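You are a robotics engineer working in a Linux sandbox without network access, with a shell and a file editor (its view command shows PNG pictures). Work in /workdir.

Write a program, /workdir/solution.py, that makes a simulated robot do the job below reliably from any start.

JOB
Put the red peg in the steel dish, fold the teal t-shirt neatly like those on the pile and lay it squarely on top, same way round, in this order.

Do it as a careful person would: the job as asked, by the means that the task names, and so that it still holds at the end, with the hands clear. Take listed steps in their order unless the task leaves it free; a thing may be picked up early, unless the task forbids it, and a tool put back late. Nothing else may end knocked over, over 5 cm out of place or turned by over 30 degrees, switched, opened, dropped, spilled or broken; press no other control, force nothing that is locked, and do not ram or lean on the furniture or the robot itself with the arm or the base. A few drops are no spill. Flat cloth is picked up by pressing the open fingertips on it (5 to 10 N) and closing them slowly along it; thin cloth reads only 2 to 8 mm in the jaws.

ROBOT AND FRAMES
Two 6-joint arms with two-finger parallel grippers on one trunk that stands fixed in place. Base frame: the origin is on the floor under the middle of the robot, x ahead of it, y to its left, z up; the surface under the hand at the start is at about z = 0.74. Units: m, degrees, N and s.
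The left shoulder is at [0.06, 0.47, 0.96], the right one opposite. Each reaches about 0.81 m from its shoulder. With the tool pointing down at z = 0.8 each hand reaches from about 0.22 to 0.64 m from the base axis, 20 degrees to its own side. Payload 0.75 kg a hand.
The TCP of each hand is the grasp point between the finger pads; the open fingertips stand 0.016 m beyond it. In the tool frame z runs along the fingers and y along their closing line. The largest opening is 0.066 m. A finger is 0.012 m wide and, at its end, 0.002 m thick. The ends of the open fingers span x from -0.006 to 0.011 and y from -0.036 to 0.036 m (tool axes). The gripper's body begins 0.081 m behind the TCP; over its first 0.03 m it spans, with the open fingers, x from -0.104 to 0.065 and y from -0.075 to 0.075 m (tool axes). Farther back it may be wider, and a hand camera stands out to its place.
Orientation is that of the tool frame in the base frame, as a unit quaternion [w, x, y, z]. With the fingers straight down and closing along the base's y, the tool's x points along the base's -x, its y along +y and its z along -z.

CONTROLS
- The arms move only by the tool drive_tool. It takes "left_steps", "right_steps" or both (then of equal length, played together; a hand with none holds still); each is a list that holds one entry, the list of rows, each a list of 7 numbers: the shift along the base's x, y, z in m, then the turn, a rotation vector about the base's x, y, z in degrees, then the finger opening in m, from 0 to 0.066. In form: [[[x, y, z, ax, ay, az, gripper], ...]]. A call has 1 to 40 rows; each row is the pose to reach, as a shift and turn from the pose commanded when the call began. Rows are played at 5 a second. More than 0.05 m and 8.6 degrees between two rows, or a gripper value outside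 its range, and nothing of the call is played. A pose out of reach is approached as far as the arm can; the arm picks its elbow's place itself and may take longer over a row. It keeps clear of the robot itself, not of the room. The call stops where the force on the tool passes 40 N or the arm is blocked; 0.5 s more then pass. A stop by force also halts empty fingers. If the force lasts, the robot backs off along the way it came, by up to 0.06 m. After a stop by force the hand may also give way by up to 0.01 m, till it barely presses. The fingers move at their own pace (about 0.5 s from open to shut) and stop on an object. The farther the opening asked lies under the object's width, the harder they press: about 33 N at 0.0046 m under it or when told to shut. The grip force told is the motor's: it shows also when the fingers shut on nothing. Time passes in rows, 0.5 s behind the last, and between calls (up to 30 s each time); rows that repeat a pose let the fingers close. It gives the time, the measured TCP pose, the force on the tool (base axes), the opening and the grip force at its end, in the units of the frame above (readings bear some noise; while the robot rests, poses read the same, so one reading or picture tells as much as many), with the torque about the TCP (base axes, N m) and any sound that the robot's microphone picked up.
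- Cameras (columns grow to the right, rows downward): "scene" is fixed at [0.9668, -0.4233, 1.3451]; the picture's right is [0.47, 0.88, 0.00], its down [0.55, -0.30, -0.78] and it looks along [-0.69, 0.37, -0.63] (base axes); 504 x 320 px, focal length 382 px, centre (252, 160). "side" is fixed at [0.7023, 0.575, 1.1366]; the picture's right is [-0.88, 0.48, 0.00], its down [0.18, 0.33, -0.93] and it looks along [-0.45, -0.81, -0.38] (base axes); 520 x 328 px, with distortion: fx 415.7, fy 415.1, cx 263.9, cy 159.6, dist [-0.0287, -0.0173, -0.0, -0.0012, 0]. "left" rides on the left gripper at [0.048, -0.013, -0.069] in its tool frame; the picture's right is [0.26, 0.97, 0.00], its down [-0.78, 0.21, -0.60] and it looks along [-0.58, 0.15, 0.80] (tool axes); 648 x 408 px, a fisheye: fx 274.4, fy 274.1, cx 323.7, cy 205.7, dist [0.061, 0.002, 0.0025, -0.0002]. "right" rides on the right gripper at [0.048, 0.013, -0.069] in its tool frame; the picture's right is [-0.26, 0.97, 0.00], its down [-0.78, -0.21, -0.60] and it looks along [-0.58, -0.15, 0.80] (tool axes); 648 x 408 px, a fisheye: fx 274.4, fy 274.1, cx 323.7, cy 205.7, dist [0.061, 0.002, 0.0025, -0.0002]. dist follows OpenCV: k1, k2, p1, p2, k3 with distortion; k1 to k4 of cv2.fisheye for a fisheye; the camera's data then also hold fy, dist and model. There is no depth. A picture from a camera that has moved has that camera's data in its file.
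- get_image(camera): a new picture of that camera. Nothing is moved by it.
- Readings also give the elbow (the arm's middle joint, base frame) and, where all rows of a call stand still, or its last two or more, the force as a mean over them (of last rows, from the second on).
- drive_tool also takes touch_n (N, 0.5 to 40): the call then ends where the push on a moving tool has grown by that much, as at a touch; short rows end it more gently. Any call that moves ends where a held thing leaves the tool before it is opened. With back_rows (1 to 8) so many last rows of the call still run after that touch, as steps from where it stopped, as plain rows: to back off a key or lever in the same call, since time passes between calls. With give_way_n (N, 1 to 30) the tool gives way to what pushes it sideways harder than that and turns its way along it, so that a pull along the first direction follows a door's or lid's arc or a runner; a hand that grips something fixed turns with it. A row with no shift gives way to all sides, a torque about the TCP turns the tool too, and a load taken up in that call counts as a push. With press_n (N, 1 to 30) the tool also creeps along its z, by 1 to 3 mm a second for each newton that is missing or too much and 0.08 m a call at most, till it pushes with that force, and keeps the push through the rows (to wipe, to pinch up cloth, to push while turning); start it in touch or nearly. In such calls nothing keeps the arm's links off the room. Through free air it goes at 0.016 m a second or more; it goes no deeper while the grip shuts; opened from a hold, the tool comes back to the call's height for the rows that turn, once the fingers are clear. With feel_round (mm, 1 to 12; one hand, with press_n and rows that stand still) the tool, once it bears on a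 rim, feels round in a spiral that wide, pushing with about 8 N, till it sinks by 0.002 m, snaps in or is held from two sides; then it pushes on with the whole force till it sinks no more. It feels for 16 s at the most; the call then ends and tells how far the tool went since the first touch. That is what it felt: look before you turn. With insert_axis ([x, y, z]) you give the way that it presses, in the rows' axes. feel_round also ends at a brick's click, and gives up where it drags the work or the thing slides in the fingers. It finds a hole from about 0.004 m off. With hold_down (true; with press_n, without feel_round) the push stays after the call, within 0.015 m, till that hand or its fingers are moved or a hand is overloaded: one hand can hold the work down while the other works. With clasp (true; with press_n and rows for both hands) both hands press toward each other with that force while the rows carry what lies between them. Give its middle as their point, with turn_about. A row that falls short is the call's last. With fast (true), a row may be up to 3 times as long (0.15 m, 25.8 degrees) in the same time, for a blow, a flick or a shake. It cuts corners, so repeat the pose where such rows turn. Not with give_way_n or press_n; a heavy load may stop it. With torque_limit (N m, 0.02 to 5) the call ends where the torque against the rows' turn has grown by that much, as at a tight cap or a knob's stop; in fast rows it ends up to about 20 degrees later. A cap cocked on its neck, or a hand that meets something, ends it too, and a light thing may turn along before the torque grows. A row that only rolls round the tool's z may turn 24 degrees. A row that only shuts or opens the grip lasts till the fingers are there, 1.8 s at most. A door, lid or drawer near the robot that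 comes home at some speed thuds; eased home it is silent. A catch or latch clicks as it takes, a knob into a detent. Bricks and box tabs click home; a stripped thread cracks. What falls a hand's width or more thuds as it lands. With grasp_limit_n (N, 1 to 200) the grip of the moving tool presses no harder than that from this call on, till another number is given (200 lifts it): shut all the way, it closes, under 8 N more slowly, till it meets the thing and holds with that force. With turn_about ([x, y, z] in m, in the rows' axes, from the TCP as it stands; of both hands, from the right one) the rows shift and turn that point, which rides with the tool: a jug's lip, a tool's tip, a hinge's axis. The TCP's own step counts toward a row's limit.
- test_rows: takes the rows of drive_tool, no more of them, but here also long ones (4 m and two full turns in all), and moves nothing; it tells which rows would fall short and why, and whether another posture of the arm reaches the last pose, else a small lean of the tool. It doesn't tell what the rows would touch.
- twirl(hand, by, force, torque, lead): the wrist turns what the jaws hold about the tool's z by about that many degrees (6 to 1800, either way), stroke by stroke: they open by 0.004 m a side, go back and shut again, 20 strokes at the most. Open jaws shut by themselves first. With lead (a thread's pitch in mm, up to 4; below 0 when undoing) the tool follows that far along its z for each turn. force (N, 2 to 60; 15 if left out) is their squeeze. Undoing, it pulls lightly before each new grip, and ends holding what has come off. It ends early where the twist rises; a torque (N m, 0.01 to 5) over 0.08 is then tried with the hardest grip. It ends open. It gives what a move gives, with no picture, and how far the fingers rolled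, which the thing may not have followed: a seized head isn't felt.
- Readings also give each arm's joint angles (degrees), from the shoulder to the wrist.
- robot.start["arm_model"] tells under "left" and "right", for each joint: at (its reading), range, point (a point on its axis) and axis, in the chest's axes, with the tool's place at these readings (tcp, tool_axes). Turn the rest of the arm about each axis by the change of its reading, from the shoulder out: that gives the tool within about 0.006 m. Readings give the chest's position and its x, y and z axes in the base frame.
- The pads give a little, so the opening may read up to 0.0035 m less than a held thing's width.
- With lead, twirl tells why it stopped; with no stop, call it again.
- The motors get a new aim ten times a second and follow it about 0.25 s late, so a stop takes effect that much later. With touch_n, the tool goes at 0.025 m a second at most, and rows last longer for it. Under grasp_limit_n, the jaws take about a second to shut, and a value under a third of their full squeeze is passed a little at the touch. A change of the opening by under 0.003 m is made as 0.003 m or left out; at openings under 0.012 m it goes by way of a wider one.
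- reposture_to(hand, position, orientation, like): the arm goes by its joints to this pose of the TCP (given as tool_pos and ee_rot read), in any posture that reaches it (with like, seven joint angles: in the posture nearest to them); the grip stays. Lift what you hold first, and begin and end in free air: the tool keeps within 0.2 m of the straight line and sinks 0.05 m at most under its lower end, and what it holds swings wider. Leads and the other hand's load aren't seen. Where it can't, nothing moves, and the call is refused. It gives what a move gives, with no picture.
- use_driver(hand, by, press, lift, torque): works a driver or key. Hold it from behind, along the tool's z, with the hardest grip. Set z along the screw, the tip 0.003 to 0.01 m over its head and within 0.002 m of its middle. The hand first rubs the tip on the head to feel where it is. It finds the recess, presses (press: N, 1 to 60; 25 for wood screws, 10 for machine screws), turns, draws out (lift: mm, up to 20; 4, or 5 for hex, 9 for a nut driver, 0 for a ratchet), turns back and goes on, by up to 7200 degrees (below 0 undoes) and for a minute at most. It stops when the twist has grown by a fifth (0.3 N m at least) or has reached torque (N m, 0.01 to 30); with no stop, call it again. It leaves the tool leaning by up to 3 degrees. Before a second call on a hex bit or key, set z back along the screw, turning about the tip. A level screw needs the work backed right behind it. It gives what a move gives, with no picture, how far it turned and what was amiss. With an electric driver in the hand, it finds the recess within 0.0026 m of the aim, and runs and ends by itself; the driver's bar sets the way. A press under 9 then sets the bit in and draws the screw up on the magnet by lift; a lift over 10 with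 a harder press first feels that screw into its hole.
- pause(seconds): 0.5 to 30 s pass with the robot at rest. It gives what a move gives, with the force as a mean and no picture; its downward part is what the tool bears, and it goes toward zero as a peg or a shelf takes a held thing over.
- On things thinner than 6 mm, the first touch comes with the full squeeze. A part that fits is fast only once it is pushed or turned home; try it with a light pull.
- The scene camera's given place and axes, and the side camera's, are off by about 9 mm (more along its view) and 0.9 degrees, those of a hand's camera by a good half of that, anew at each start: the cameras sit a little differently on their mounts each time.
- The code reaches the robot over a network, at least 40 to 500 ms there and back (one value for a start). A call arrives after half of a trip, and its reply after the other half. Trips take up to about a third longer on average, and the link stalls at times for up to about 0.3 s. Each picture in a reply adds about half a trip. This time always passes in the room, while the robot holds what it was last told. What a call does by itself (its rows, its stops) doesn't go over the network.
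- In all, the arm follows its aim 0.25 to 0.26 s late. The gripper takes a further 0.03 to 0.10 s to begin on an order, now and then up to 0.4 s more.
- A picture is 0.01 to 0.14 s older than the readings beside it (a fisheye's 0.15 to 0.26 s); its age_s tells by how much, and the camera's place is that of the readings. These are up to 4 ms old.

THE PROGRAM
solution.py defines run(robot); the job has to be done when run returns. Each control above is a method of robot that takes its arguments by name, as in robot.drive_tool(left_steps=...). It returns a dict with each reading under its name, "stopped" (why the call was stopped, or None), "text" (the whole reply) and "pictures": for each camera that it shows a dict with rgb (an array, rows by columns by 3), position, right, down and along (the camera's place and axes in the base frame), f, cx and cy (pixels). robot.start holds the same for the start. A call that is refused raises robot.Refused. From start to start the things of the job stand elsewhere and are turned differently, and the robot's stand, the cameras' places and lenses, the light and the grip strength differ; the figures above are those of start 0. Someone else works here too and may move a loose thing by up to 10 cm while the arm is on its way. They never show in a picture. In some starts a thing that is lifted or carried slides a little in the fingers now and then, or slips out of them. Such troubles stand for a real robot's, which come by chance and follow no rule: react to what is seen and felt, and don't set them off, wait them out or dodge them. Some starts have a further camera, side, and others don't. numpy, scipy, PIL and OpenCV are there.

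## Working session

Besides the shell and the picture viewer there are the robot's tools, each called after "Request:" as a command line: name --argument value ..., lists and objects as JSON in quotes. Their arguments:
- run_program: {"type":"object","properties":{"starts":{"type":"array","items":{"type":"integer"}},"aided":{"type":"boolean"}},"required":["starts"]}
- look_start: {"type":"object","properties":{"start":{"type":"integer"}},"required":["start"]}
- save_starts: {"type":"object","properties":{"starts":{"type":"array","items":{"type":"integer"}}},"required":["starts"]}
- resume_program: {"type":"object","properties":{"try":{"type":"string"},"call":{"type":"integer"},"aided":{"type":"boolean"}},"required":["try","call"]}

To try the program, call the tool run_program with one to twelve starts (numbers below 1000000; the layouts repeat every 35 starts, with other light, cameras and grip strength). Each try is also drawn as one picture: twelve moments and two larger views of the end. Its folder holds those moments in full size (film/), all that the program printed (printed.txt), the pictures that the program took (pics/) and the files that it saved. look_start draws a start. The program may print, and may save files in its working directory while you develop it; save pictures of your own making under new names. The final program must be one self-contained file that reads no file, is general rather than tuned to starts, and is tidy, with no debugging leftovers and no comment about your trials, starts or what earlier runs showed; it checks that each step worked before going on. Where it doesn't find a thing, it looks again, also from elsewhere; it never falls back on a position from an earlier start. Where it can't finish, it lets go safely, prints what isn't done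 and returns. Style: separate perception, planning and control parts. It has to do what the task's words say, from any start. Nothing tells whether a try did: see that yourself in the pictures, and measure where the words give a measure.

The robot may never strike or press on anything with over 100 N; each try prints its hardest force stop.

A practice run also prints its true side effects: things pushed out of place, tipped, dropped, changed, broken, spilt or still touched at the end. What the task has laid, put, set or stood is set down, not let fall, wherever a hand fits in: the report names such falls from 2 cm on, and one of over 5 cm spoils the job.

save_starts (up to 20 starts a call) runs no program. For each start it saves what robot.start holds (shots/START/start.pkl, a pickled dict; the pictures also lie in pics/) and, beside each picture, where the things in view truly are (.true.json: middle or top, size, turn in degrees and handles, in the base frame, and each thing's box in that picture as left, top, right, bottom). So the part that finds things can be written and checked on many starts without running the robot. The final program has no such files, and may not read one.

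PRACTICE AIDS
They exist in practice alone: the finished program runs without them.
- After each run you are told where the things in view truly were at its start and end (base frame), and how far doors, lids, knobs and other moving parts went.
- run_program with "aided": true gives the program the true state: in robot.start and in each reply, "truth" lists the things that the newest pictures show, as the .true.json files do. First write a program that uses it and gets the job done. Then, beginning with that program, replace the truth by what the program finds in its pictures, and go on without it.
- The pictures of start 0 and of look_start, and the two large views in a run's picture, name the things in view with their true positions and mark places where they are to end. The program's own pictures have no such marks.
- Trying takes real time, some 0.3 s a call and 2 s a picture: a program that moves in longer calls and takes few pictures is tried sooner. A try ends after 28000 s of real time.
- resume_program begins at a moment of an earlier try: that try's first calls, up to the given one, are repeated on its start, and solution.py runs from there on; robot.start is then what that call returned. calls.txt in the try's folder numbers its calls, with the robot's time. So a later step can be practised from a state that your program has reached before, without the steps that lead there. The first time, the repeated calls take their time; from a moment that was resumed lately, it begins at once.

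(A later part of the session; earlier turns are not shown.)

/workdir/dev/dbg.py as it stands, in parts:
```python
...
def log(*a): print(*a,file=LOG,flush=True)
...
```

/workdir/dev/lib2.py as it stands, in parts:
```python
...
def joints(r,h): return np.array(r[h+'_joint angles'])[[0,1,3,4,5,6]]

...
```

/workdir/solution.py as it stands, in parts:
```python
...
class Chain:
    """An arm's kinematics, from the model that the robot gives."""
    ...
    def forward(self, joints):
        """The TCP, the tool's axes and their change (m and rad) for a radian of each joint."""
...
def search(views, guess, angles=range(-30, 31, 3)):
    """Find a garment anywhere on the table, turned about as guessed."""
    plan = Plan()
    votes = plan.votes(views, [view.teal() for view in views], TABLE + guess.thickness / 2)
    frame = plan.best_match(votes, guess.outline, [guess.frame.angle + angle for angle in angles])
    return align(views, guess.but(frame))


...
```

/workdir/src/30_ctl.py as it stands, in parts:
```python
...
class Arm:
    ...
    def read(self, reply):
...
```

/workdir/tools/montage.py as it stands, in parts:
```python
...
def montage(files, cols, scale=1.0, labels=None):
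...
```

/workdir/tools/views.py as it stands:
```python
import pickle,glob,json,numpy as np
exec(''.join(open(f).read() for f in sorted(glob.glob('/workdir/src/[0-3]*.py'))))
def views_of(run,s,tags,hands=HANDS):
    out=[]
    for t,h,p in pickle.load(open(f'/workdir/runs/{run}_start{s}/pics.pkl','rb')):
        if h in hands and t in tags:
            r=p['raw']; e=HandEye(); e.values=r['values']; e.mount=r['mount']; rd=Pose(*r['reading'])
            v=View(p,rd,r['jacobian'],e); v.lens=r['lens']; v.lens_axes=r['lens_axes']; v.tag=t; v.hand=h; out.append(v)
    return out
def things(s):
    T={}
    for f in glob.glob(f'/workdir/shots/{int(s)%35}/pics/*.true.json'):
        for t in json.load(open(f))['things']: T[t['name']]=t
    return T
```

View /workdir/viz/m1.png

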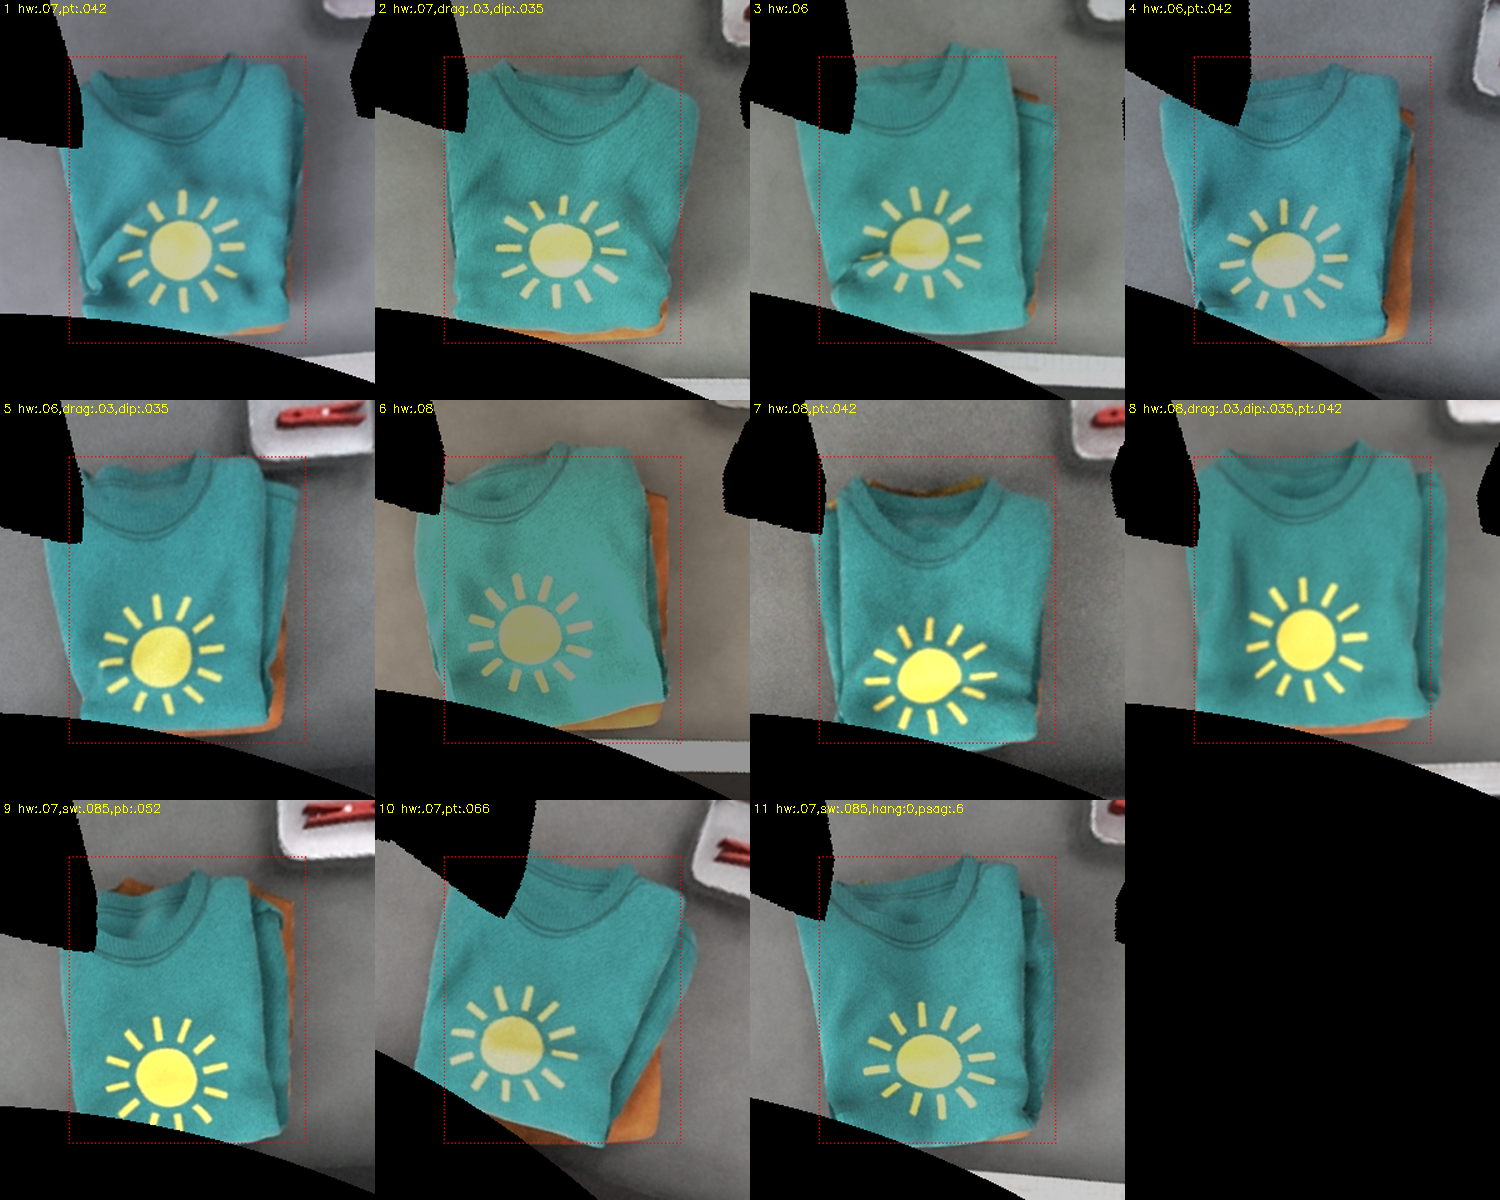

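```bash
cd /workdir; python3 tools/strip.py 021 1,2,3,4,5,6,7,8,9,10,11 8 0.72 0.18,0.48,0.13,0.762 half bundle; cp viz/m1.png viz/m2.png; python3 tools/strip.py 021 0,1,2,3,4,5,6,7,8,9,10,11 12 0.5 -0.03,0.48,0.125,0.752 strip;  for s in 2 3 4 5 6 7 9 11; do sed -n '/== pile$/,/== pile near/p' runs/021_start$s/log.txt | grep -v truth | grep -B2 '!!' | cut -c1-110 | grep -v '!!'; done; sed -n '/== near hover/,/== slide2/p' runs/021_start0/log.txt | cut -c1-220
```

```text
t=210.0 right tip [ 0.335 -0.348  0.757] err [ 2. -1.  7.] dR [-0.5 -0.6 -0.5] F [-8.2 -4.7 10.6] w 0.0659
t=211.2 right tip [ 0.342 -0.331  0.758] err [0. 0. 0.] dR [0. 0. 0.] F [ 3.9  1.6 -2. ] w 0.0659
t=213.9 right tip [ 0.345 -0.351  0.754] err [ 2. -2.  4.] dR [-0.1 -0.5 -0.5] F [ 2.7 -1.8 -0.6] w 0.0655
t=215.4 right tip [ 0.35  -0.308  0.755] err [0. 0. 0.] dR [0. 0. 0.] F [ 3.6  1.9 -1.7] w 0.0655
t=207.2 right tip [ 0.328 -0.273  0.753] err [ 4. -1.  3.] dR [-0.2 -0.7  0. ] F [-8.  -5.8  5.8] w 0.0658
t=208.3 right tip [ 0.331 -0.261  0.752] err [0. 0. 0.] dR [0. 0. 0.] F [ 6.2  4.3 -1.6] w 0.0658
t=242.6 right tip [ 0.315 -0.347  0.752] err [ 9. -2.  2.] dR [-0.1 -0.7 -0.6] F [-10.8  -7.9  13.5] w 0.0659
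t=244.3 right tip [ 0.322 -0.31   0.752] err [0. 0. 0.] dR [0. 0. 0.] F [ 5.2  3.5 -3.4] w 0.0659
t=213.9 right tip [ 0.346 -0.318  0.758] err [4. 0. 8.] dR [-0.2 -1.3 -0.1] F [-8.4 -3.8  3.5] w 0.0658
t=215.4 right tip [ 0.349 -0.277  0.758] err [0. 0. 0.] dR [0. 0. 0.] F [ 1.7  1.7 -1.6] w 0.0658
t=230.9 right tip [ 0.328 -0.29   0.753] err [ 5. -1.  3.] dR [-0.4 -0.7 -0.6] F [-8.6 -5.   7.2] w 0.0659
t=232.3 right tip [ 0.332 -0.272  0.753] err [0. 0. 0.] dR [0. 0. 0.] F [ 4.9  4.3 -0.7] w 0.0659
t=197.5 right tip [ 0.309 -0.328  0.752] err [ 5. -1.  2.] dR [-0.2 -0.2 -0.8] F [-7.2 -4.5  6.6] w 0.0656
t=198.7 right tip [ 0.313 -0.311  0.752] err [0. 0. 0.] dR [0. 0. 0.] F [ 4.4  3.  -2.8] w 0.0656
t=218.5 right tip [ 0.34  -0.349  0.751] err [-2. -2.  1.] dR [-0.4  0.1 -0.1] F [-1.6 -2.6 -4.9] w 0.0661
t=220.3 right tip [ 0.351 -0.295  0.755] err [0. 0. 0.] dR [0. 0. 0.] F [ 0.1  1.6 -1.8] w 0.0661
== near hover
t=80.9 left tip [0.271 0.251 0.782] err [-6.  5. -3.] dR [ 0.6  1.5 -0.7] F [ 1.6 -1.8  5.8] w 0.066
t=80.9 right tip [ 0.277 -0.043  0.774] err [ -0.  -5. -12.] dR [-1.2 -0.   0.7] F [2.5 5.5 5.6] w 0.066
  local left [ 2. -2.]
  local right [4. 1.]
t=84.1 left tip [0.275 0.248 0.758] err [-4.  4. -2.] dR [0.1 0.8 0.1] F [-3.9  1.9  4.9] w 0.0509
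t=84.1 right tip [ 0.282 -0.043  0.753] err [ 1. -6. -7.] dR [-0.9 -0.   0.2] F [ -6.8 -13.4   4.7] w 0.0509
t=85.3 left tip [0.276 0.248 0.755] err [-2.  4. -3.] dR [0.2 0.7 0.1] F [-3.4  5.9  5.6] w 0.0509
t=85.3 right tip [ 0.282 -0.043  0.753] err [ 1. -6. -5.] dR [-0.9 -0.   0.2] F [ -7.2 -15.3   4. ] w 0.0509
t=86.7 left tip [0.276 0.246 0.745] err [-2.  2. -1.] dR [0.4 0.3 0.1] F [-4.5  3.7  5.7] w 0.0509
t=86.7 right tip [ 0.28  -0.037  0.746] err [-1.  0.  0.] dR [ 0.5  0.  -0.1] F [-1.1 -1.   5.2] w 0.0509
t=90.3 left tip [0.31  0.234 0.74 ] err [ 7. -8. -6.] dR [-1.1 -0.8 -0.3] F [-10.1   6.5  12.7] w 0.0043
t=90.3 right tip [ 0.304 -0.036  0.741] err [-1. 15. -5.] dR [ 2.3 -0.9  0.1] F [-10.4 -12.5  16.1] w 0.0019
== near pinch
  truth {'centre': [0.477, 0.122, 0.743], 'top_z': 0.755, 'own_corners': [[0.576, -0.144, 0.742], [0.275, -0.052, 0.749], [0.276, 0.264, 0.746], [0.747, 0.17, 0.742]], 'lies_open': 1.0, 'neck': [0.525, 0.319, 0.742]}
t=93.8 left tip [0.333 0.227 0.797] err [0. 0. 0.] dR [0. 0. 0.] F [ 0.2 -0.7  0.4] w 0.0043
t=93.8 right tip [ 0.313 -0.038  0.759] err [0. 0. 0.] dR [0. 0. 0.] F [0.4 1.1 0.2] w 0.0
  !! False stopped in row 3 (right hand): the held thing left the tool; the commanded pose is now the measured one ['stopped in row 3 (right hand): the held thing left the tool; the commanded pose is now the measured one
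t=96.5 left tip [0.501 0.208 0.761] err [-6.  2.  2.] dR [0.  0.2 0.1] F [ 3.7 -1.8  4.3] w 0.0043
t=96.5 right tip [ 0.394 -0.062  0.759] err [-3. -1.  1.] dR [ 0.4 -0.  -0.5] F [5.4 7.1 5.7] w 0.0
t=99.1 left tip [0.538 0.201 0.825] err [2. 2. 6.] dR [ 0.4 -1.   0.2] F [-21.1  12.4  -0.6] w 0.0142
t=99.1 right tip [ 0.427 -0.072  0.819] err [ 2. -3. -1.] dR [-0.7 -0.1 -0.3] F [-5.6 -6.1 -7.1] w 0.0139
== near
t=103.4 left tip [0.474 0.24  1.041] err [ 6. -4.  1.] dR [ 2.2  0.  -0.6] F [-3.6  2.  -7.3] w 0.0655
t=103.4 right tip [ 0.378 -0.095  1.06 ] err [ 4.  5. 19.] dR [-2.  -2.1  0.9] F [-17.9 -20.9 -14.9] w 0.066
  truth {'centre': [0.505, 0.118, 0.744], 'top_z': 0.765, 'own_corners': [[0.575, -0.143, 0.742], [0.29, -0.011, 0.744], [0.561, 0.226, 0.758], [0.747, 0.17, 0.742]], 'lies_open': 0.81, 'neck': [0.525, 0.318, 0.742]}
  SHIRT [ 0.413 -0.099] 75.4 {'left': [0.07, 0.09]} q 0.79
== slide2
```

View /workdir/viz/m2.png

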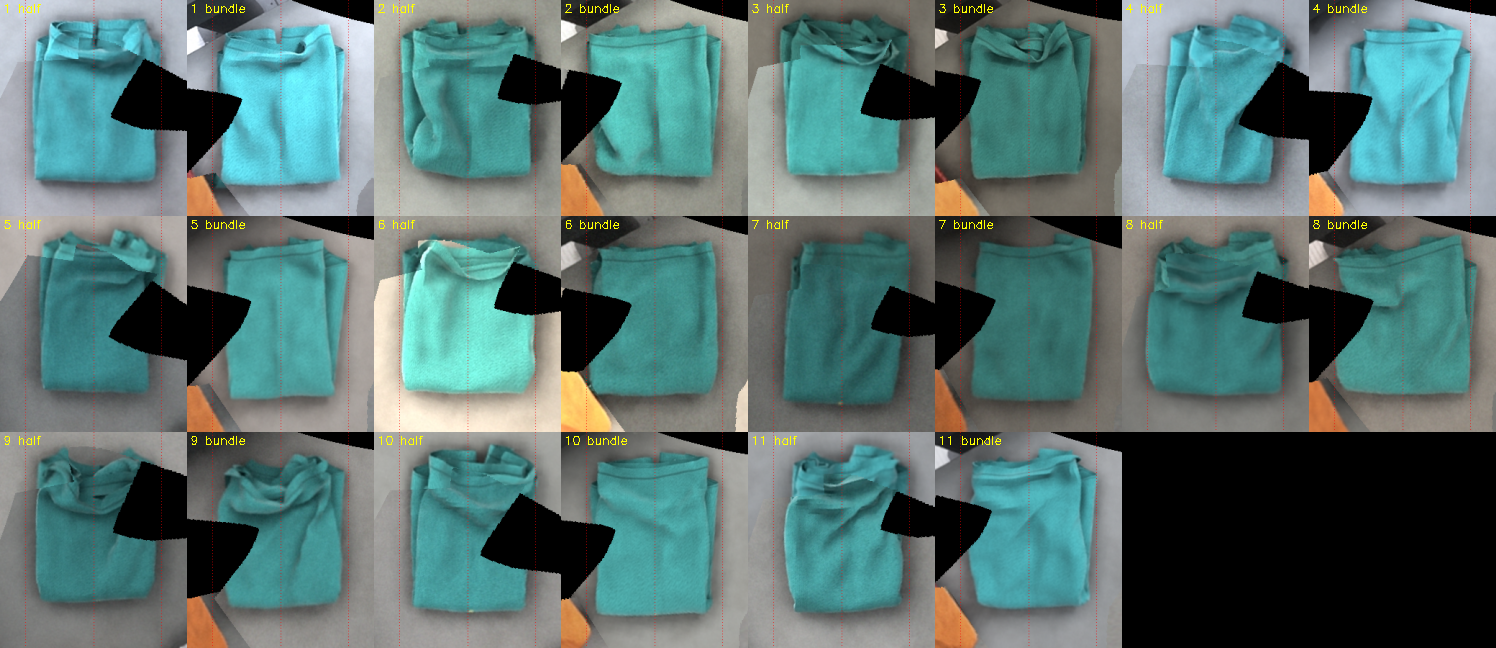

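View /workdir/viz/m1.png

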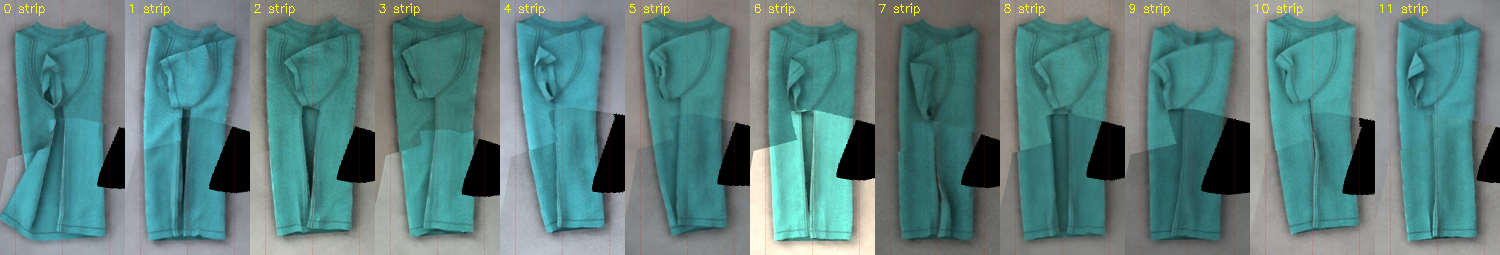

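```bash
cd /workdir; cat > tools/stages.py <<'E'
import sys,re,numpy as np
np.set_printoptions(linewidth=200,suppress=True)
def parse(run,s):
    ev=[]; tag=''; tips={}
    for l in open(f'runs/{run}_start{s}/log.txt').read().split('\n'):
        if l.startswith('== '): tag=l[3:]
        m=re.match(r't=\S+ (\w+) tip \[(.*?)\]',l)
        if m: tips[m[1]]=np.array(m[2].split(),float)
        if l.startswith('  truth'): ev.append((tag,eval(l[8:]),dict(tips)))
    return ev
if __name__=='__main__':
  for s in sys.argv[2].split(','):
    ev=parse(sys.argv[1],s); out=[]
    for tag in ('bundle pinch','hanging','over'):
        e=[x for x in ev if x[0]==tag]
        if not e: continue
        _,t,tp=e[-1]; c=(tp['left']+tp['right'])/2; d=tp['left']-tp['right']; u=d[:2]/np.linalg.norm(d[:2])
        f=lambda p:int(round(1000*(np.array(p)[:2]-c[:2])@u)); oc=t['own_corners']
        out.append(f"{tag[:7]} neck {f(t['neck']):3d} hem {f(oc[0]):3d} {f(oc[1]):4d} slv {f(oc[2]):3d} {f(oc[3]):3d}"+(f" dz {d[2]*1000:3.0f} sep {np.linalg.norm(d)*1000:3.0f}"+(f" drop n{(c[2]-t['neck'][2])*1000:.0f} h{(c[2]-oc[0][2])*1000:.0f},{(c[2]-oc[1][2])*1000:.0f} top {(t['top_z']-c[2])*1000:.0f} nx {(t['neck'][0]-c[0])*1000:.0f} hx {(oc[0][0]-c[0])*1000:.0f},{(oc[1][0]-c[0])*1000:.0f}" if tag=='over' else '')))
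    print(s.rjust(2),' | '.join(out))
E
python3 tools/stages.py 021 1,2,3,4,5,6,7,8,9,10,11; python3 tools/crop.py 021 1,2,3,4,6,7,9,11 6 250 hanging:scene:0:0.38,0.09,0.92,0.17 over:scene:0:0.45,-0.14,0.92,0.17 laying:scene:0:0.38,-0.14,0.86,0.17
```

```text
 1 bundle  neck  -1 hem  17  -18 slv   8 -52 dz   1 sep  80 | hanging neck   5 hem  47  -50 slv  13 -48 dz -16 sep  83 | over neck  27 hem  36  -58 slv   9 -37 dz  10 sep  88 drop n194 h191,202 top 21 nx 34 hx -2,-16
 2 bundle  neck  -2 hem   7  -37 slv  44 -46 dz  -1 sep 110 | hanging neck  -3 hem  54  -28 slv  40 -37 dz -11 sep 109 | over neck  11 hem  42  -26 slv  38 -35 dz  10 sep 117 drop n192 h180,188 top 25 nx 15 hx 4,-12
 3 bundle  neck   8 hem  47    7 slv  76 -58 dz   9 sep 115 | hanging neck   5 hem  21  -42 slv  71 -55 dz -11 sep 121 | over neck  16 hem  27  -54 slv  72 -47 dz   3 sep 121 drop n198 h194,189 top 19 nx 6 hx -3,-9
 4 bundle  neck   9 hem  13   25 slv  72 -28 dz   3 sep  87 | hanging neck  21 hem  97    0 slv  79 -14 dz -16 sep  95 | over neck  41 hem  92   -3 slv  76 -12 dz   6 sep  89 drop n190 h202,200 top 20 nx 26 hx -22,-5
 5 bundle  neck  -7 hem  16   -8 slv  64 -76 dz   6 sep 119 | hanging neck -16 hem  23  -52 slv  55 -73 dz -13 sep 124 | over neck  20 hem  43  -53 slv  70 -50 dz  10 sep 125 drop n192 h205,191 top 22 nx 25 hx -13,-7
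 6 bundle  neck   5 hem  24  -81 slv  47 -75 dz   2 sep 116 | hanging neck  16 hem  69  -58 slv  54 -61 dz  -9 sep 121 | over neck  25 hem  60  -59 slv  39 -58 dz  -2 sep 122 drop n198 h185,182 top 22 nx 14 hx -18,5
 7 bundle  neck   2 hem  24  -91 slv  54 -27 dz   4 sep  89 | hanging neck -15 hem  62  -93 slv  41 -32 dz -19 sep  95 | over neck  23 hem  70  -82 slv  58 -21 dz  13 sep  96 drop n182 h200,169 top 26 nx 11 hx -24,-15
 8 bundle  neck -14 hem   9  -96 slv  37 -55 dz   2 sep  78 | hanging neck  -7 hem  77  -58 slv  39 -45 dz -17 sep  80 | over neck   2 hem  32  -65 slv  25 -41 dz  -5 sep  83 drop n197 h210,188 top 20 nx 43 hx -12,-15
 9 bundle  neck   7 hem  40  -79 slv  72 -70 dz   4 sep 108 | hanging neck  13 hem  20  -75 slv  73 -65 dz  -9 sep 117 | over neck  19 hem  13  -79 slv  70 -61 dz  -6 sep 118 drop n174 h174,159 top 30 nx 11 hx 9,-16
10 bundle  neck -15 hem   9  -35 slv  60 -71 dz  10 sep 136 | hanging neck -12 hem  33  -65 slv  58 -67 dz -11 sep 144 | over neck  17 hem  51  -68 slv  65 -52 dz   8 sep 145 drop n192 h204,196 top 19 nx 25 hx -5,13
11 bundle  neck   4 hem  31  -68 slv  69 -68 dz   9 sep 106 | hanging neck   4 hem  46  -61 slv  67 -68 dz  -9 sep 117 | over neck  -6 hem  38  -82 slv  55 -74 dz  -6 sep 115 drop n196 h197,190 top 22 nx 16 hx -13,-2
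```

View /workdir/viz/m1.png

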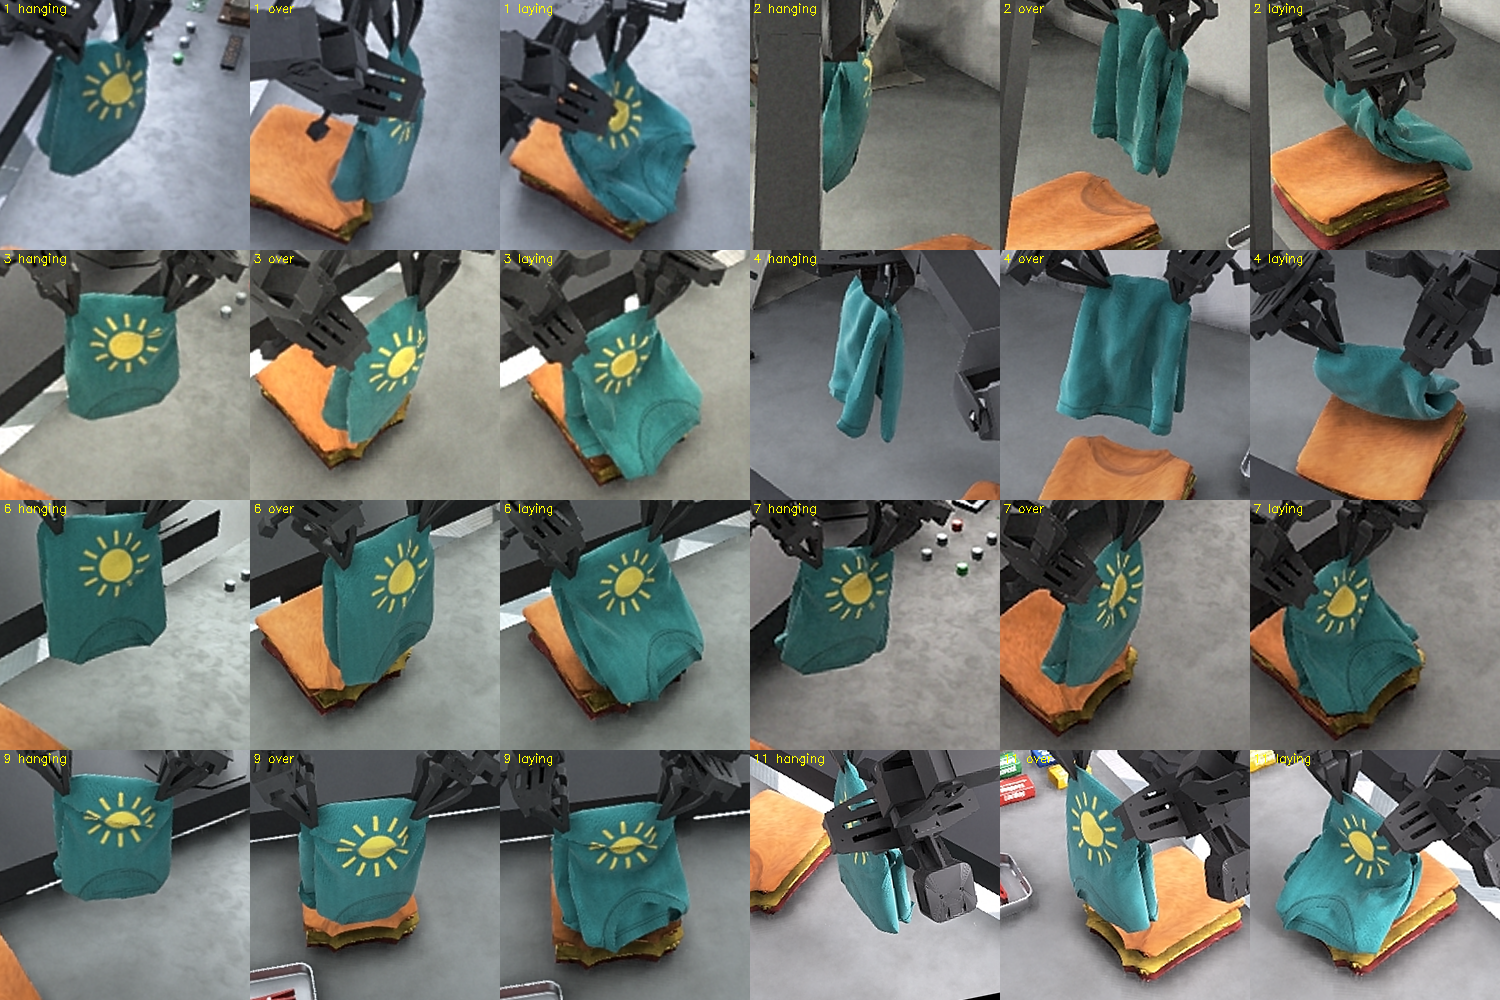

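```bash
cd /workdir; python3 - <<'E'
import pickle,numpy as np
np.set_printoptions(precision=1,suppress=True,linewidth=200)
for s in (2,5,6):
    J=pickle.load(open(f'runs/021_start{s}/joints.pkl','rb'))
    i=[k for k,j in enumerate(J) if not j[2] and j[0]=='right'][-1]
    for j in J[i-3:i+2]: print(s,j[0],j[2],j[3],j[4],j[5], np.round(np.array(j[8][0])[:,:3]*1000).tolist())
E
for s in 1 2 3 4 5 6 7 8 9 10 11; do echo -n "$s "; grep THINGS runs/021_start$s/log.txt | tail -2 | sed 's/.*pile//' | tr '\n' ' '; grep "END.*orange" runs/021_start$s/log.txt | sed "s/.*centre'://; s/'size.*'yaw'//; s/'tilt.*//"; done; grep -n "passed its limit" runs/021_start2/log.txt | cut -c1-900; sed -n '/== over/,/== on pile/p' runs/021_start10/log.txt | grep -v truth | cut -c1-120;  sed -n '/== over/,/== on pile/p' runs/021_start6/log.txt | grep -v truth | cut -c1-120
```

```text
2 right True [ -16.    18.8  134.4   37.1   36.7 -136.3] [ -16.2   19.4  134.3   38.    37.  -137.1] [ 0.2 -1.   0.9  0.7 -0.6 -0.4] [[4.0, 11.0, 5.0], [5.0, 25.0, 7.0], [6.0, 39.0, 9.0], [6.0, 53.0, 11.0]]
2 right True [  -6.1   17.9  136.8   46.3   33.9 -134.1] [  -5.6   18.8  136.8   46.9   33.9 -135.1] [ 0.2 -1.1  0.9  0.7 -0.6  0.5] [[-0.0, 15.0, -1.0], [-1.0, 30.0, -1.0], [-1.0, 45.0, -1.0], [-2.0, 60.0, -1.0]]
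2 right True [   7.4   17.1  137.    51.6   29.9 -126.5] [   7.1   18.8  136.9   53.4   29.9 -129. ] [ 0.2 -0.8  0.4  0.7 -0.6  0.5] [[-2.0, 17.0, -2.0], [-2.0, 32.0, -2.0], [-2.0, 47.0, -2.0], [-0.0, 63.0, -1.0]]
2 right False [  10.    18.   135.3   53.2   29.8 -125.5] [  10.    18.   135.3   53.2   29.8 -125.5] [ 0.2  1.1 -0.9  0.7 -0.6  0.5] [[3.0, 16.0, -3.0], [5.0, 33.0, -5.0], [2.0, 48.0, -8.0], [0.0, 63.0, -10.0]]
2 right True [  15.4   18.9  135.7   56.3   27.5 -123.4] [  16.3   19.6  135.2   56.4   27.4 -123. ] [ 0.2  1.1 -0.9  0.7 -0.6  0.5] [[-23.0, -20.0, -13.0], [-17.0, -3.0, -11.0], [-10.0, 14.0, -8.0], [-10.0, 30.0, -8.0]]
5 right True [ -15.6   14.1  146.6   38.2   31.7 -143.7] [ -15.6   13.8  146.6   38.5   31.7 -144. ] [-0.2  1.1  0.9  0.7 -0.6 -0.5] [[1.0, 0.0, -10.0], [1.0, 0.0, -18.0], [1.0, 1.0, -26.0]]
5 right True [  -4.2   15.   146.7   49.1   30.6 -143.5] [  -4.2   14.6  146.7   50.    30.6 -143.7] [ 0.2  1.1  0.5  0.7 -0.6 -0.5] [[2.0, 11.0, 2.0], [3.0, 26.0, 0.0], [6.0, 40.0, 0.0], [11.0, 54.0, 1.0]]
5 right True [   8.5   16.2  143.5   59.4   28.4 -139.3] [   9.    16.2  144.6   60.3   28.6 -140.5] [ 0.2  1.1 -0.9  0.7 -0.6  0.5] [[8.0, 15.0, 2.0], [17.0, 30.0, 3.0], [19.0, 45.0, 3.0], [22.0, 60.0, 3.0]]
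5 right False [  16.1   17.5  140.7   62.1   26.6 -134. ] [  16.1   17.5  140.7   62.1   26.6 -134. ] [ 0.2  1.1 -0.9  0.7 -0.6  0.5] [[-2.0, 16.0, -1.0], [0.0, 31.0, -1.0], [3.0, 47.0, -1.0], [5.0, 62.0, -1.0]]
5 right True [  21.4   17.5  140.6   62.9   25.7 -130.2] [  21.8   18.5  139.3   62.5   25.7 -129.7] [ 0.2  1.1 -0.9  0.7 -0.6  0.5] [[-26.0, -22.0, 2.0], [-10.0, -3.0, 1.0], [-9.0, 11.0, -2.0], [-6.0, 26.0, -2.0]]
6 right True [ -11.3   20.7  131.4   37.6   41.2 -130.1] [ -11.    20.9  131.4   39.    41.  -131.8] [ 0.2 -0.7  0.9  0.7 -0.6  0.3] [[3.0, 11.0, 4.0], [3.0, 26.0, 6.0], [3.0, 40.0, 8.0], [3.0, 55.0, 9.0]]
6 right True [  -0.3   19.8  133.4   46.5   37.8 -128.1] [  -0.4   20.6  133.3   47.3   38.  -129.3] [ 0.2 -1.1  0.9  0.7 -0.6  0.5] [[0.0, 16.0, 0.0], [-1.0, 31.0, -0.0], [-1.0, 47.0, 2.0], [-2.0, 62.0, 2.0]]
6 right True [  11.9   19.4  132.5   51.3   34.1 -121. ] [  11.8   20.8  132.7   52.5   34.2 -122.3] [ 0.2 -0.4 -0.5  0.7 -0.6  0.5] [[-2.0, 16.0, -1.0], [-2.0, 31.0, -1.0], [-0.0, 47.0, -1.0], [4.0, 63.0, -1.0]]
6 right False [  19.    20.8  129.7   52.5   32.3 -114.3] [  19.    20.8  129.7   52.5   32.3 -114.3] [ 0.2  1.1 -0.9  0.7 -0.6  0.5] [[-2.0, 16.0, -6.0], [-6.0, 31.0, -9.0], [-8.0, 46.0, -11.0], [-9.0, 62.0, -11.0]]
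6 right True [  25.3   22.1  128.9   55.4   30.8 -111.1] [  25.9   23.   128.    54.6   30.6 -110.4] [ 0.2  1.1 -0.9  0.7 -0.6  0.5] [[-23.0, -14.0, -12.0], [-10.0, 6.0, -8.0], [-11.0, 22.0, -8.0], [-13.0, 38.0, -8.0]]
1  (([0.359, -0.345], -1), array([0.179, 0.222, 0.793]))  (([0.355, -0.143], -4), array([0.179, 0.222, 0.793]))  [0.35, -0.146, 0.792], : -95.0, 
2  (([0.337, -0.414], 0), array([0.181, 0.222, 0.793]))  (([0.353, -0.142], 0), array([0.181, 0.222, 0.793]))  [0.355, -0.142, 0.792], : -90.0, 
3  (([0.348, -0.422], 3), array([0.178, 0.22 , 0.8  ]))  (([0.344, -0.144], 5), array([0.178, 0.22 , 0.8  ]))  [0.337, -0.153, 0.792], : -87.0, 
4  (([0.284, -0.403], 0), array([0.181, 0.229, 0.791]))  (([0.321, -0.153], 4), array([0.181, 0.229, 0.791]))  [0.323, -0.156, 0.792], : -81.0, 
5  (([0.299, -0.356], -5), array([0.176, 0.228, 0.802]))  (([0.334, -0.149], -1), array([0.176, 0.228, 0.802]))  [0.333, -0.159, 0.792], : -94.0, 
6  (([0.348, -0.391], 4), array([0.179, 0.221, 0.796]))  (([0.342, -0.139], 4), array([0.178, 0.221, 0.796]))  [0.33, -0.152, 0.792], : -89.0, 
7  (([0.299, -0.424], -1), array([0.182, 0.227, 0.796]))  (([0.328, -0.149], 0), array([0.182, 0.227, 0.796]))  [0.328, -0.154, 0.792], : -92.0, 
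8  (([0.351, -0.417], -3), array([0.18 , 0.224, 0.803]))  (([0.355, -0.152], -1), array([0.18 , 0.224, 0.803]))  [0.353, -0.155, 0.792], : -92.0, 
9  (([0.293, -0.329], -5), array([0.179, 0.226, 0.796]))  (([0.332, -0.143], -2), array([0.179, 0.226, 0.796]))  [0.331, -0.144, 0.792], : -93.0, 
10  (([0.301, -0.354], 0), array([0.178, 0.225, 0.799]))  (([0.31, -0.145], 4), array([0.178, 0.225, 0.799]))  [0.306, -0.158, 0.792], : -72.0, 
11  (([0.346, -0.413], 3), array([0.181, 0.223, 0.8  ]))  (([0.34, -0.145], 6), array([0.181, 0.223, 0.8  ]))  [0.342, -0.156, 0.792], : -85.0, 
216:  !! False stopped in row 3 (right hand): the force on the tool passed its limit at 40 N (the readings are from after the stop); the commanded pose is now the measured one ['stopped in row 3 (right hand): the force on the tool passed its limit at 40 N (the readings are from after the stop); the commanded pose is now the measured one']
== over
t=247.4 left tip [ 0.299 -0.071  0.934] err [-5.  3. -3.] dR [0.5 0.4 0.5] F [ 10.9 -22.7  -0.2] w 0.0048
t=247.4 right tip [ 0.31  -0.221  0.933] err [-4. -3. -4.] dR [ 0.1  0.7 -0.3] F [12.   7.6 -0.7] w 0.0018
== laying
t=250.2 left tip [ 0.239 -0.073  0.831] err [-0.  5.  1.] dR [-0.1 -0.7  0.3] F [-5.5  8.6  2.3] w 0.0044
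t=250.2 right tip [ 0.247 -0.227  0.827] err [-3. -4. -2.] dR [-0.1  0.1  0.3] F [2.3 1.8 7.5] w 0.0018
t=252.6 left tip [ 0.221 -0.082  0.891] err [ 1. -3.  0.] dR [ 0.5 -0.6 -0.2] F [ 0.2  0.9 -8.6] w 0.0244
t=252.6 right tip [ 0.234 -0.225  0.892] err [ 4. -1.  3.] dR [-0.4 -0.7  0.6] F [ -0.5   1.8 -10.8] w 0.0238
== on pile
== over
t=253.8 left tip [ 0.333 -0.074  0.925] err [-5.  3. -3.] dR [0.2 0.5 0.8] F [ 12.8 -23.4  -0.4] w 0.0075
t=253.8 right tip [ 0.343 -0.204  0.924] err [-4. -1. -3.] dR [ 0.4  0.6 -0.7] F [13.3  8.6 -0.4] w 0.0075
== laying
t=256.7 left tip [ 0.274 -0.08   0.831] err [-3.  2.  4.] dR [-0.3 -0.8 -0. ] F [ 2.4 -3.7  6. ] w 0.0075
t=256.7 right tip [ 0.284 -0.21   0.824] err [-3. -3. -2.] dR [-0.2  0.2  0.1] F [3.5 1.9 6.2] w 0.0075
t=259.0 left tip [ 0.261 -0.083  0.888] err [4. 1. 1.] dR [ 0.2 -0.5 -0.2] F [ 0.7  1.6 -9.9] w 0.0244
t=259.0 right tip [ 0.27  -0.208  0.887] err [3. 1. 1.] dR [-0.  -0.7  0.8] F [-0.5  0.4 -9.5] w 0.0235
== on pile
```

```bash
cd /workdir; python3 - <<'E'
import pickle,numpy as np,re
for s in range(1,12):
    A=pickle.load(open(f'runs/021_start{s}/pics.pkl','rb')); L=open(f'runs/021_start{s}/log.txt').read().split('\n')
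    m=[re.search(r'pile \(\(\[(.*?)\], (\S+)\)',l) for l in L if 'THINGS' in l][-1]; c=np.array(eval(m[1]))
    o=[eval(l[6:]) for l in L if l.startswith('  END') and 'orange' in l][0]
    print(s,[ (np.array(p['position'])-np.r_[c+[0,0.0945],0.802]).round(3).tolist() for t,k,p in A if t=='bundle pinch' and k=='right'], 'moved',(np.array(o['centre'][:2])-c).round(3),o['yaw']+90-float(m[2]))
E
python3 - <<'E'
import sys,pickle,numpy as np,importlib.util,os
os.chdir('/tmp'); sp=importlib.util.spec_from_file_location('S','/workdir/solution.py'); S=importlib.util.module_from_spec(sp); sp.loader.exec_module(S)
np.set_printoptions(precision=2,suppress=True,linewidth=200)
st=pickle.load(open('/workdir/shots/2/start.pkl','rb')); K=S.Chain(st,'right')
for q in ([-16,18.8,134.4,37.1,36.7,-136.3],[12,18,135.3,53.2,29.8,-125.5],[19,20.8,129.7,52.5,32.3,-114.3]):
    tcp,R,J=K.forward(np.array(q)); print(tcp); print(np.linalg.inv(J.T)[:3])
E
grep -h "torque" runs/021_start2/calls.txt | head -3; sed -n 128,140p runs/021_start2/calls.txt | cut -c1-300
```

```text
1 [[-0.036, 0.02, 0.011]] moved [-0.005 -0.003] -1.0
2 [[-0.039, 0.01, 0.015]] moved [0.002 0.   ] 0.0
3 [[-0.042, 0.015, 0.014]] moved [-0.007 -0.009] -2.0
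4 [[-0.013, 0.035, 0.007]] moved [ 0.002 -0.003] 5.0
5 [[-0.023, 0.024, 0.001]] moved [-0.001 -0.01 ] -3.0
6 [[-0.033, 0.001, 0.011]] moved [-0.012 -0.013] -3.0
7 [[-0.006, 0.021, 0.003]] moved [ 0.    -0.005] -2.0
8 [[-0.038, 0.035, 0.007]] moved [-0.002 -0.003] -1.0
9 [[-0.032, 0.033, 0.007]] moved [-0.001 -0.001] -1.0
10 [[-0.016, 0.009, 0.02], [-0.011, 0.019, 0.017]] moved [-0.004 -0.013] 14.0
11 [[-0.017, 0.019, 0.009]] moved [ 0.002 -0.011] -1.0
[ 0.34 -0.48  0.77]
[[ 0.96  1.69 -3.61 -1.16  1.27  2.51]
 [ 3.33 -0.49  1.04  1.81 -1.35  1.45]
 [-0.   -3.49  0.04 -2.79  2.75  3.48]]
[ 0.35 -0.33  0.78]
[[-0.73  1.74 -3.66 -3.    1.41  2.7 ]
 [ 3.44  0.37 -0.78  0.89 -0.99  2.52]
 [-0.   -3.53  0.01 -4.91  2.1   5.66]]
[ 0.35 -0.28  0.78]
[[-1.05  1.73 -3.63 -2.8   1.57  2.23]
 [ 3.05  0.6  -1.25  0.39 -0.79  2.68]
 [-0.   -3.24  0.02 -4.03  1.96  4.77]]
128 204.4 s drive_tool
129 205.6 s drive_tool
130 207.1 s drive_tool
131 208.6 s drive_tool
132 210.0 s drive_tool
133 211.2 s drive_tool
134 212.8 s drive_tool
135 214.2 s drive_tool
136 215.9 s drive_tool
137 219.4 s drive_tool
138 219.5 s get_image
139 222.4 s drive_tool
140 222.5 s get_image
```

```bash
cd /workdir; python3 - <<'E'
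import sys,pickle; sys.path.insert(0,'tools')
from geo import *; from montage import montage
ims=[];labs=[]
for s in (0,8,4):
    A=pickle.load(open(f'runs/020_start{s}/pics.pkl','rb'))
    L=[p for t,k,p in A if t=='pile' and k=='right']
    for i in (1,2): ims.append(L[i]['rgb'][60:,60:600,::-1].copy()); labs.append(f'{s} {i}')
cv2.imwrite('viz/m1.png',montage(ims,2,1.2,labs))
E
```

```text
(no output)
```

View /workdir/viz/m1.png

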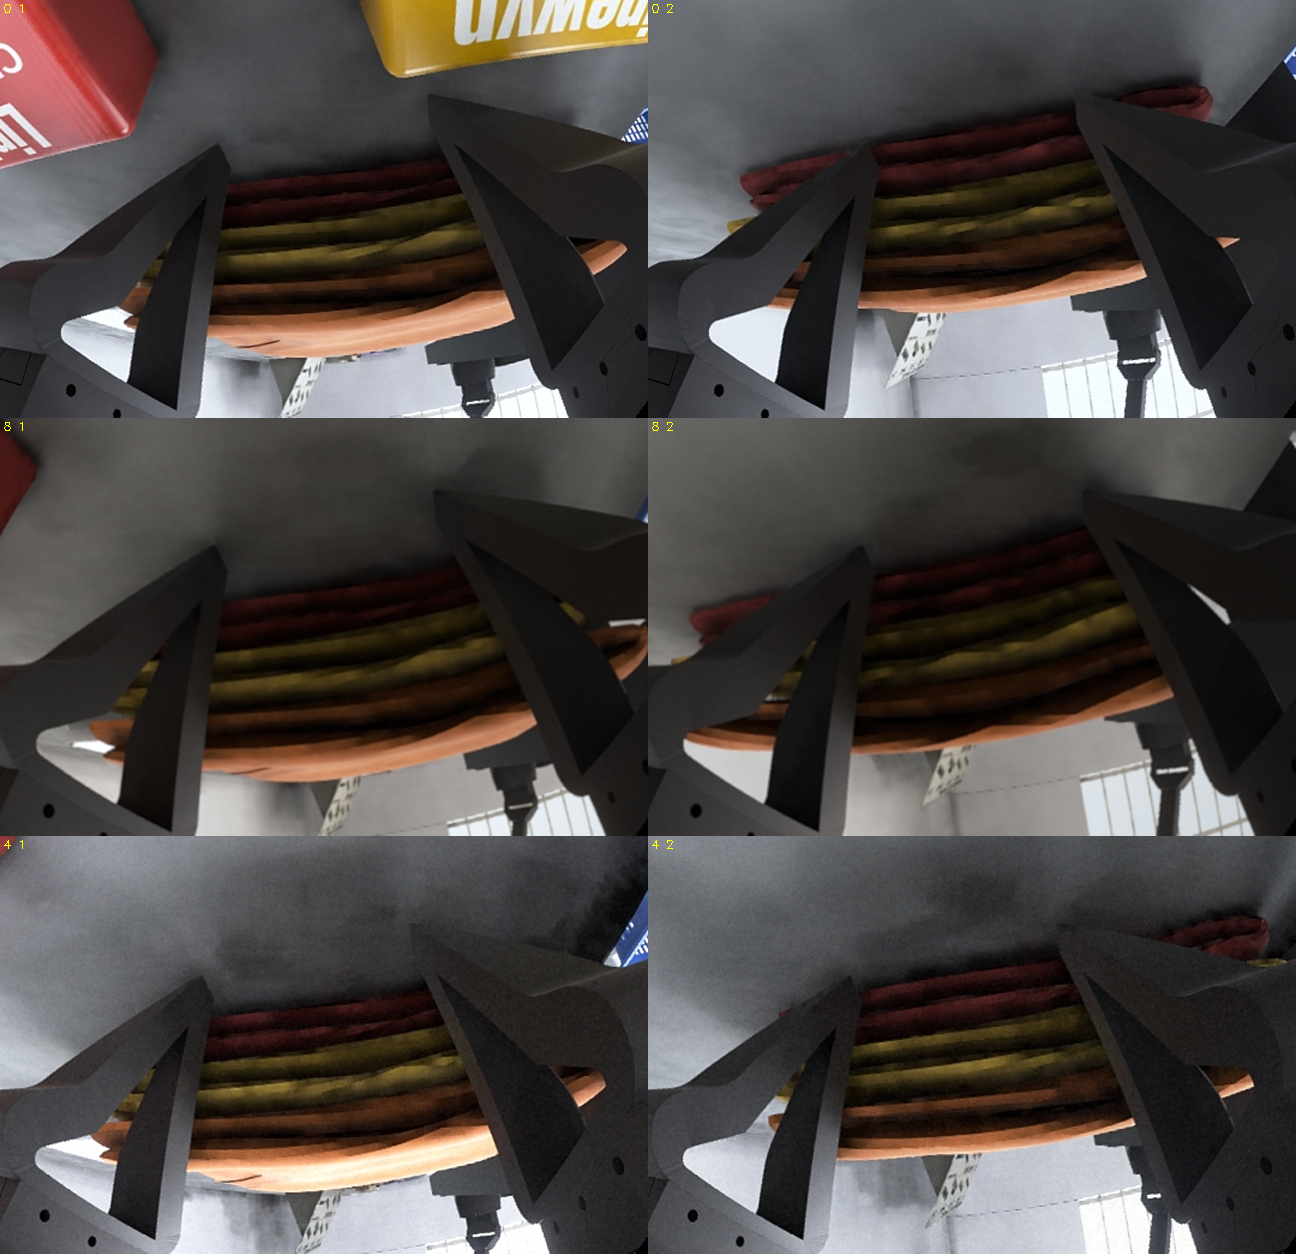

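```bash
cd /workdir; python3 - <<'E'
import sys,pickle; sys.path.insert(0,'tools')
from geo import *; from montage import montage
ims=[];labs=[]
for run,s,tag in (('021',4,'over'),('021',8,'over'),('021',9,'over'),('019',5,'laid'),('019',0,'laid'),('019',3,'laying')):
    A=pickle.load(open(f'runs/{run}_start{s}/pics.pkl','rb'))
    for h in ('left','right'):
        L=[p for t,k,p in A if t==tag and k==h]
        ims.append(L[-1]['rgb'][:,:,::-1].copy()); labs.append(f'{s} {tag} {h}')
cv2.imwrite('viz/m1.png',montage(ims,4,0.6,labs))
E
```

```text
(no output)
```

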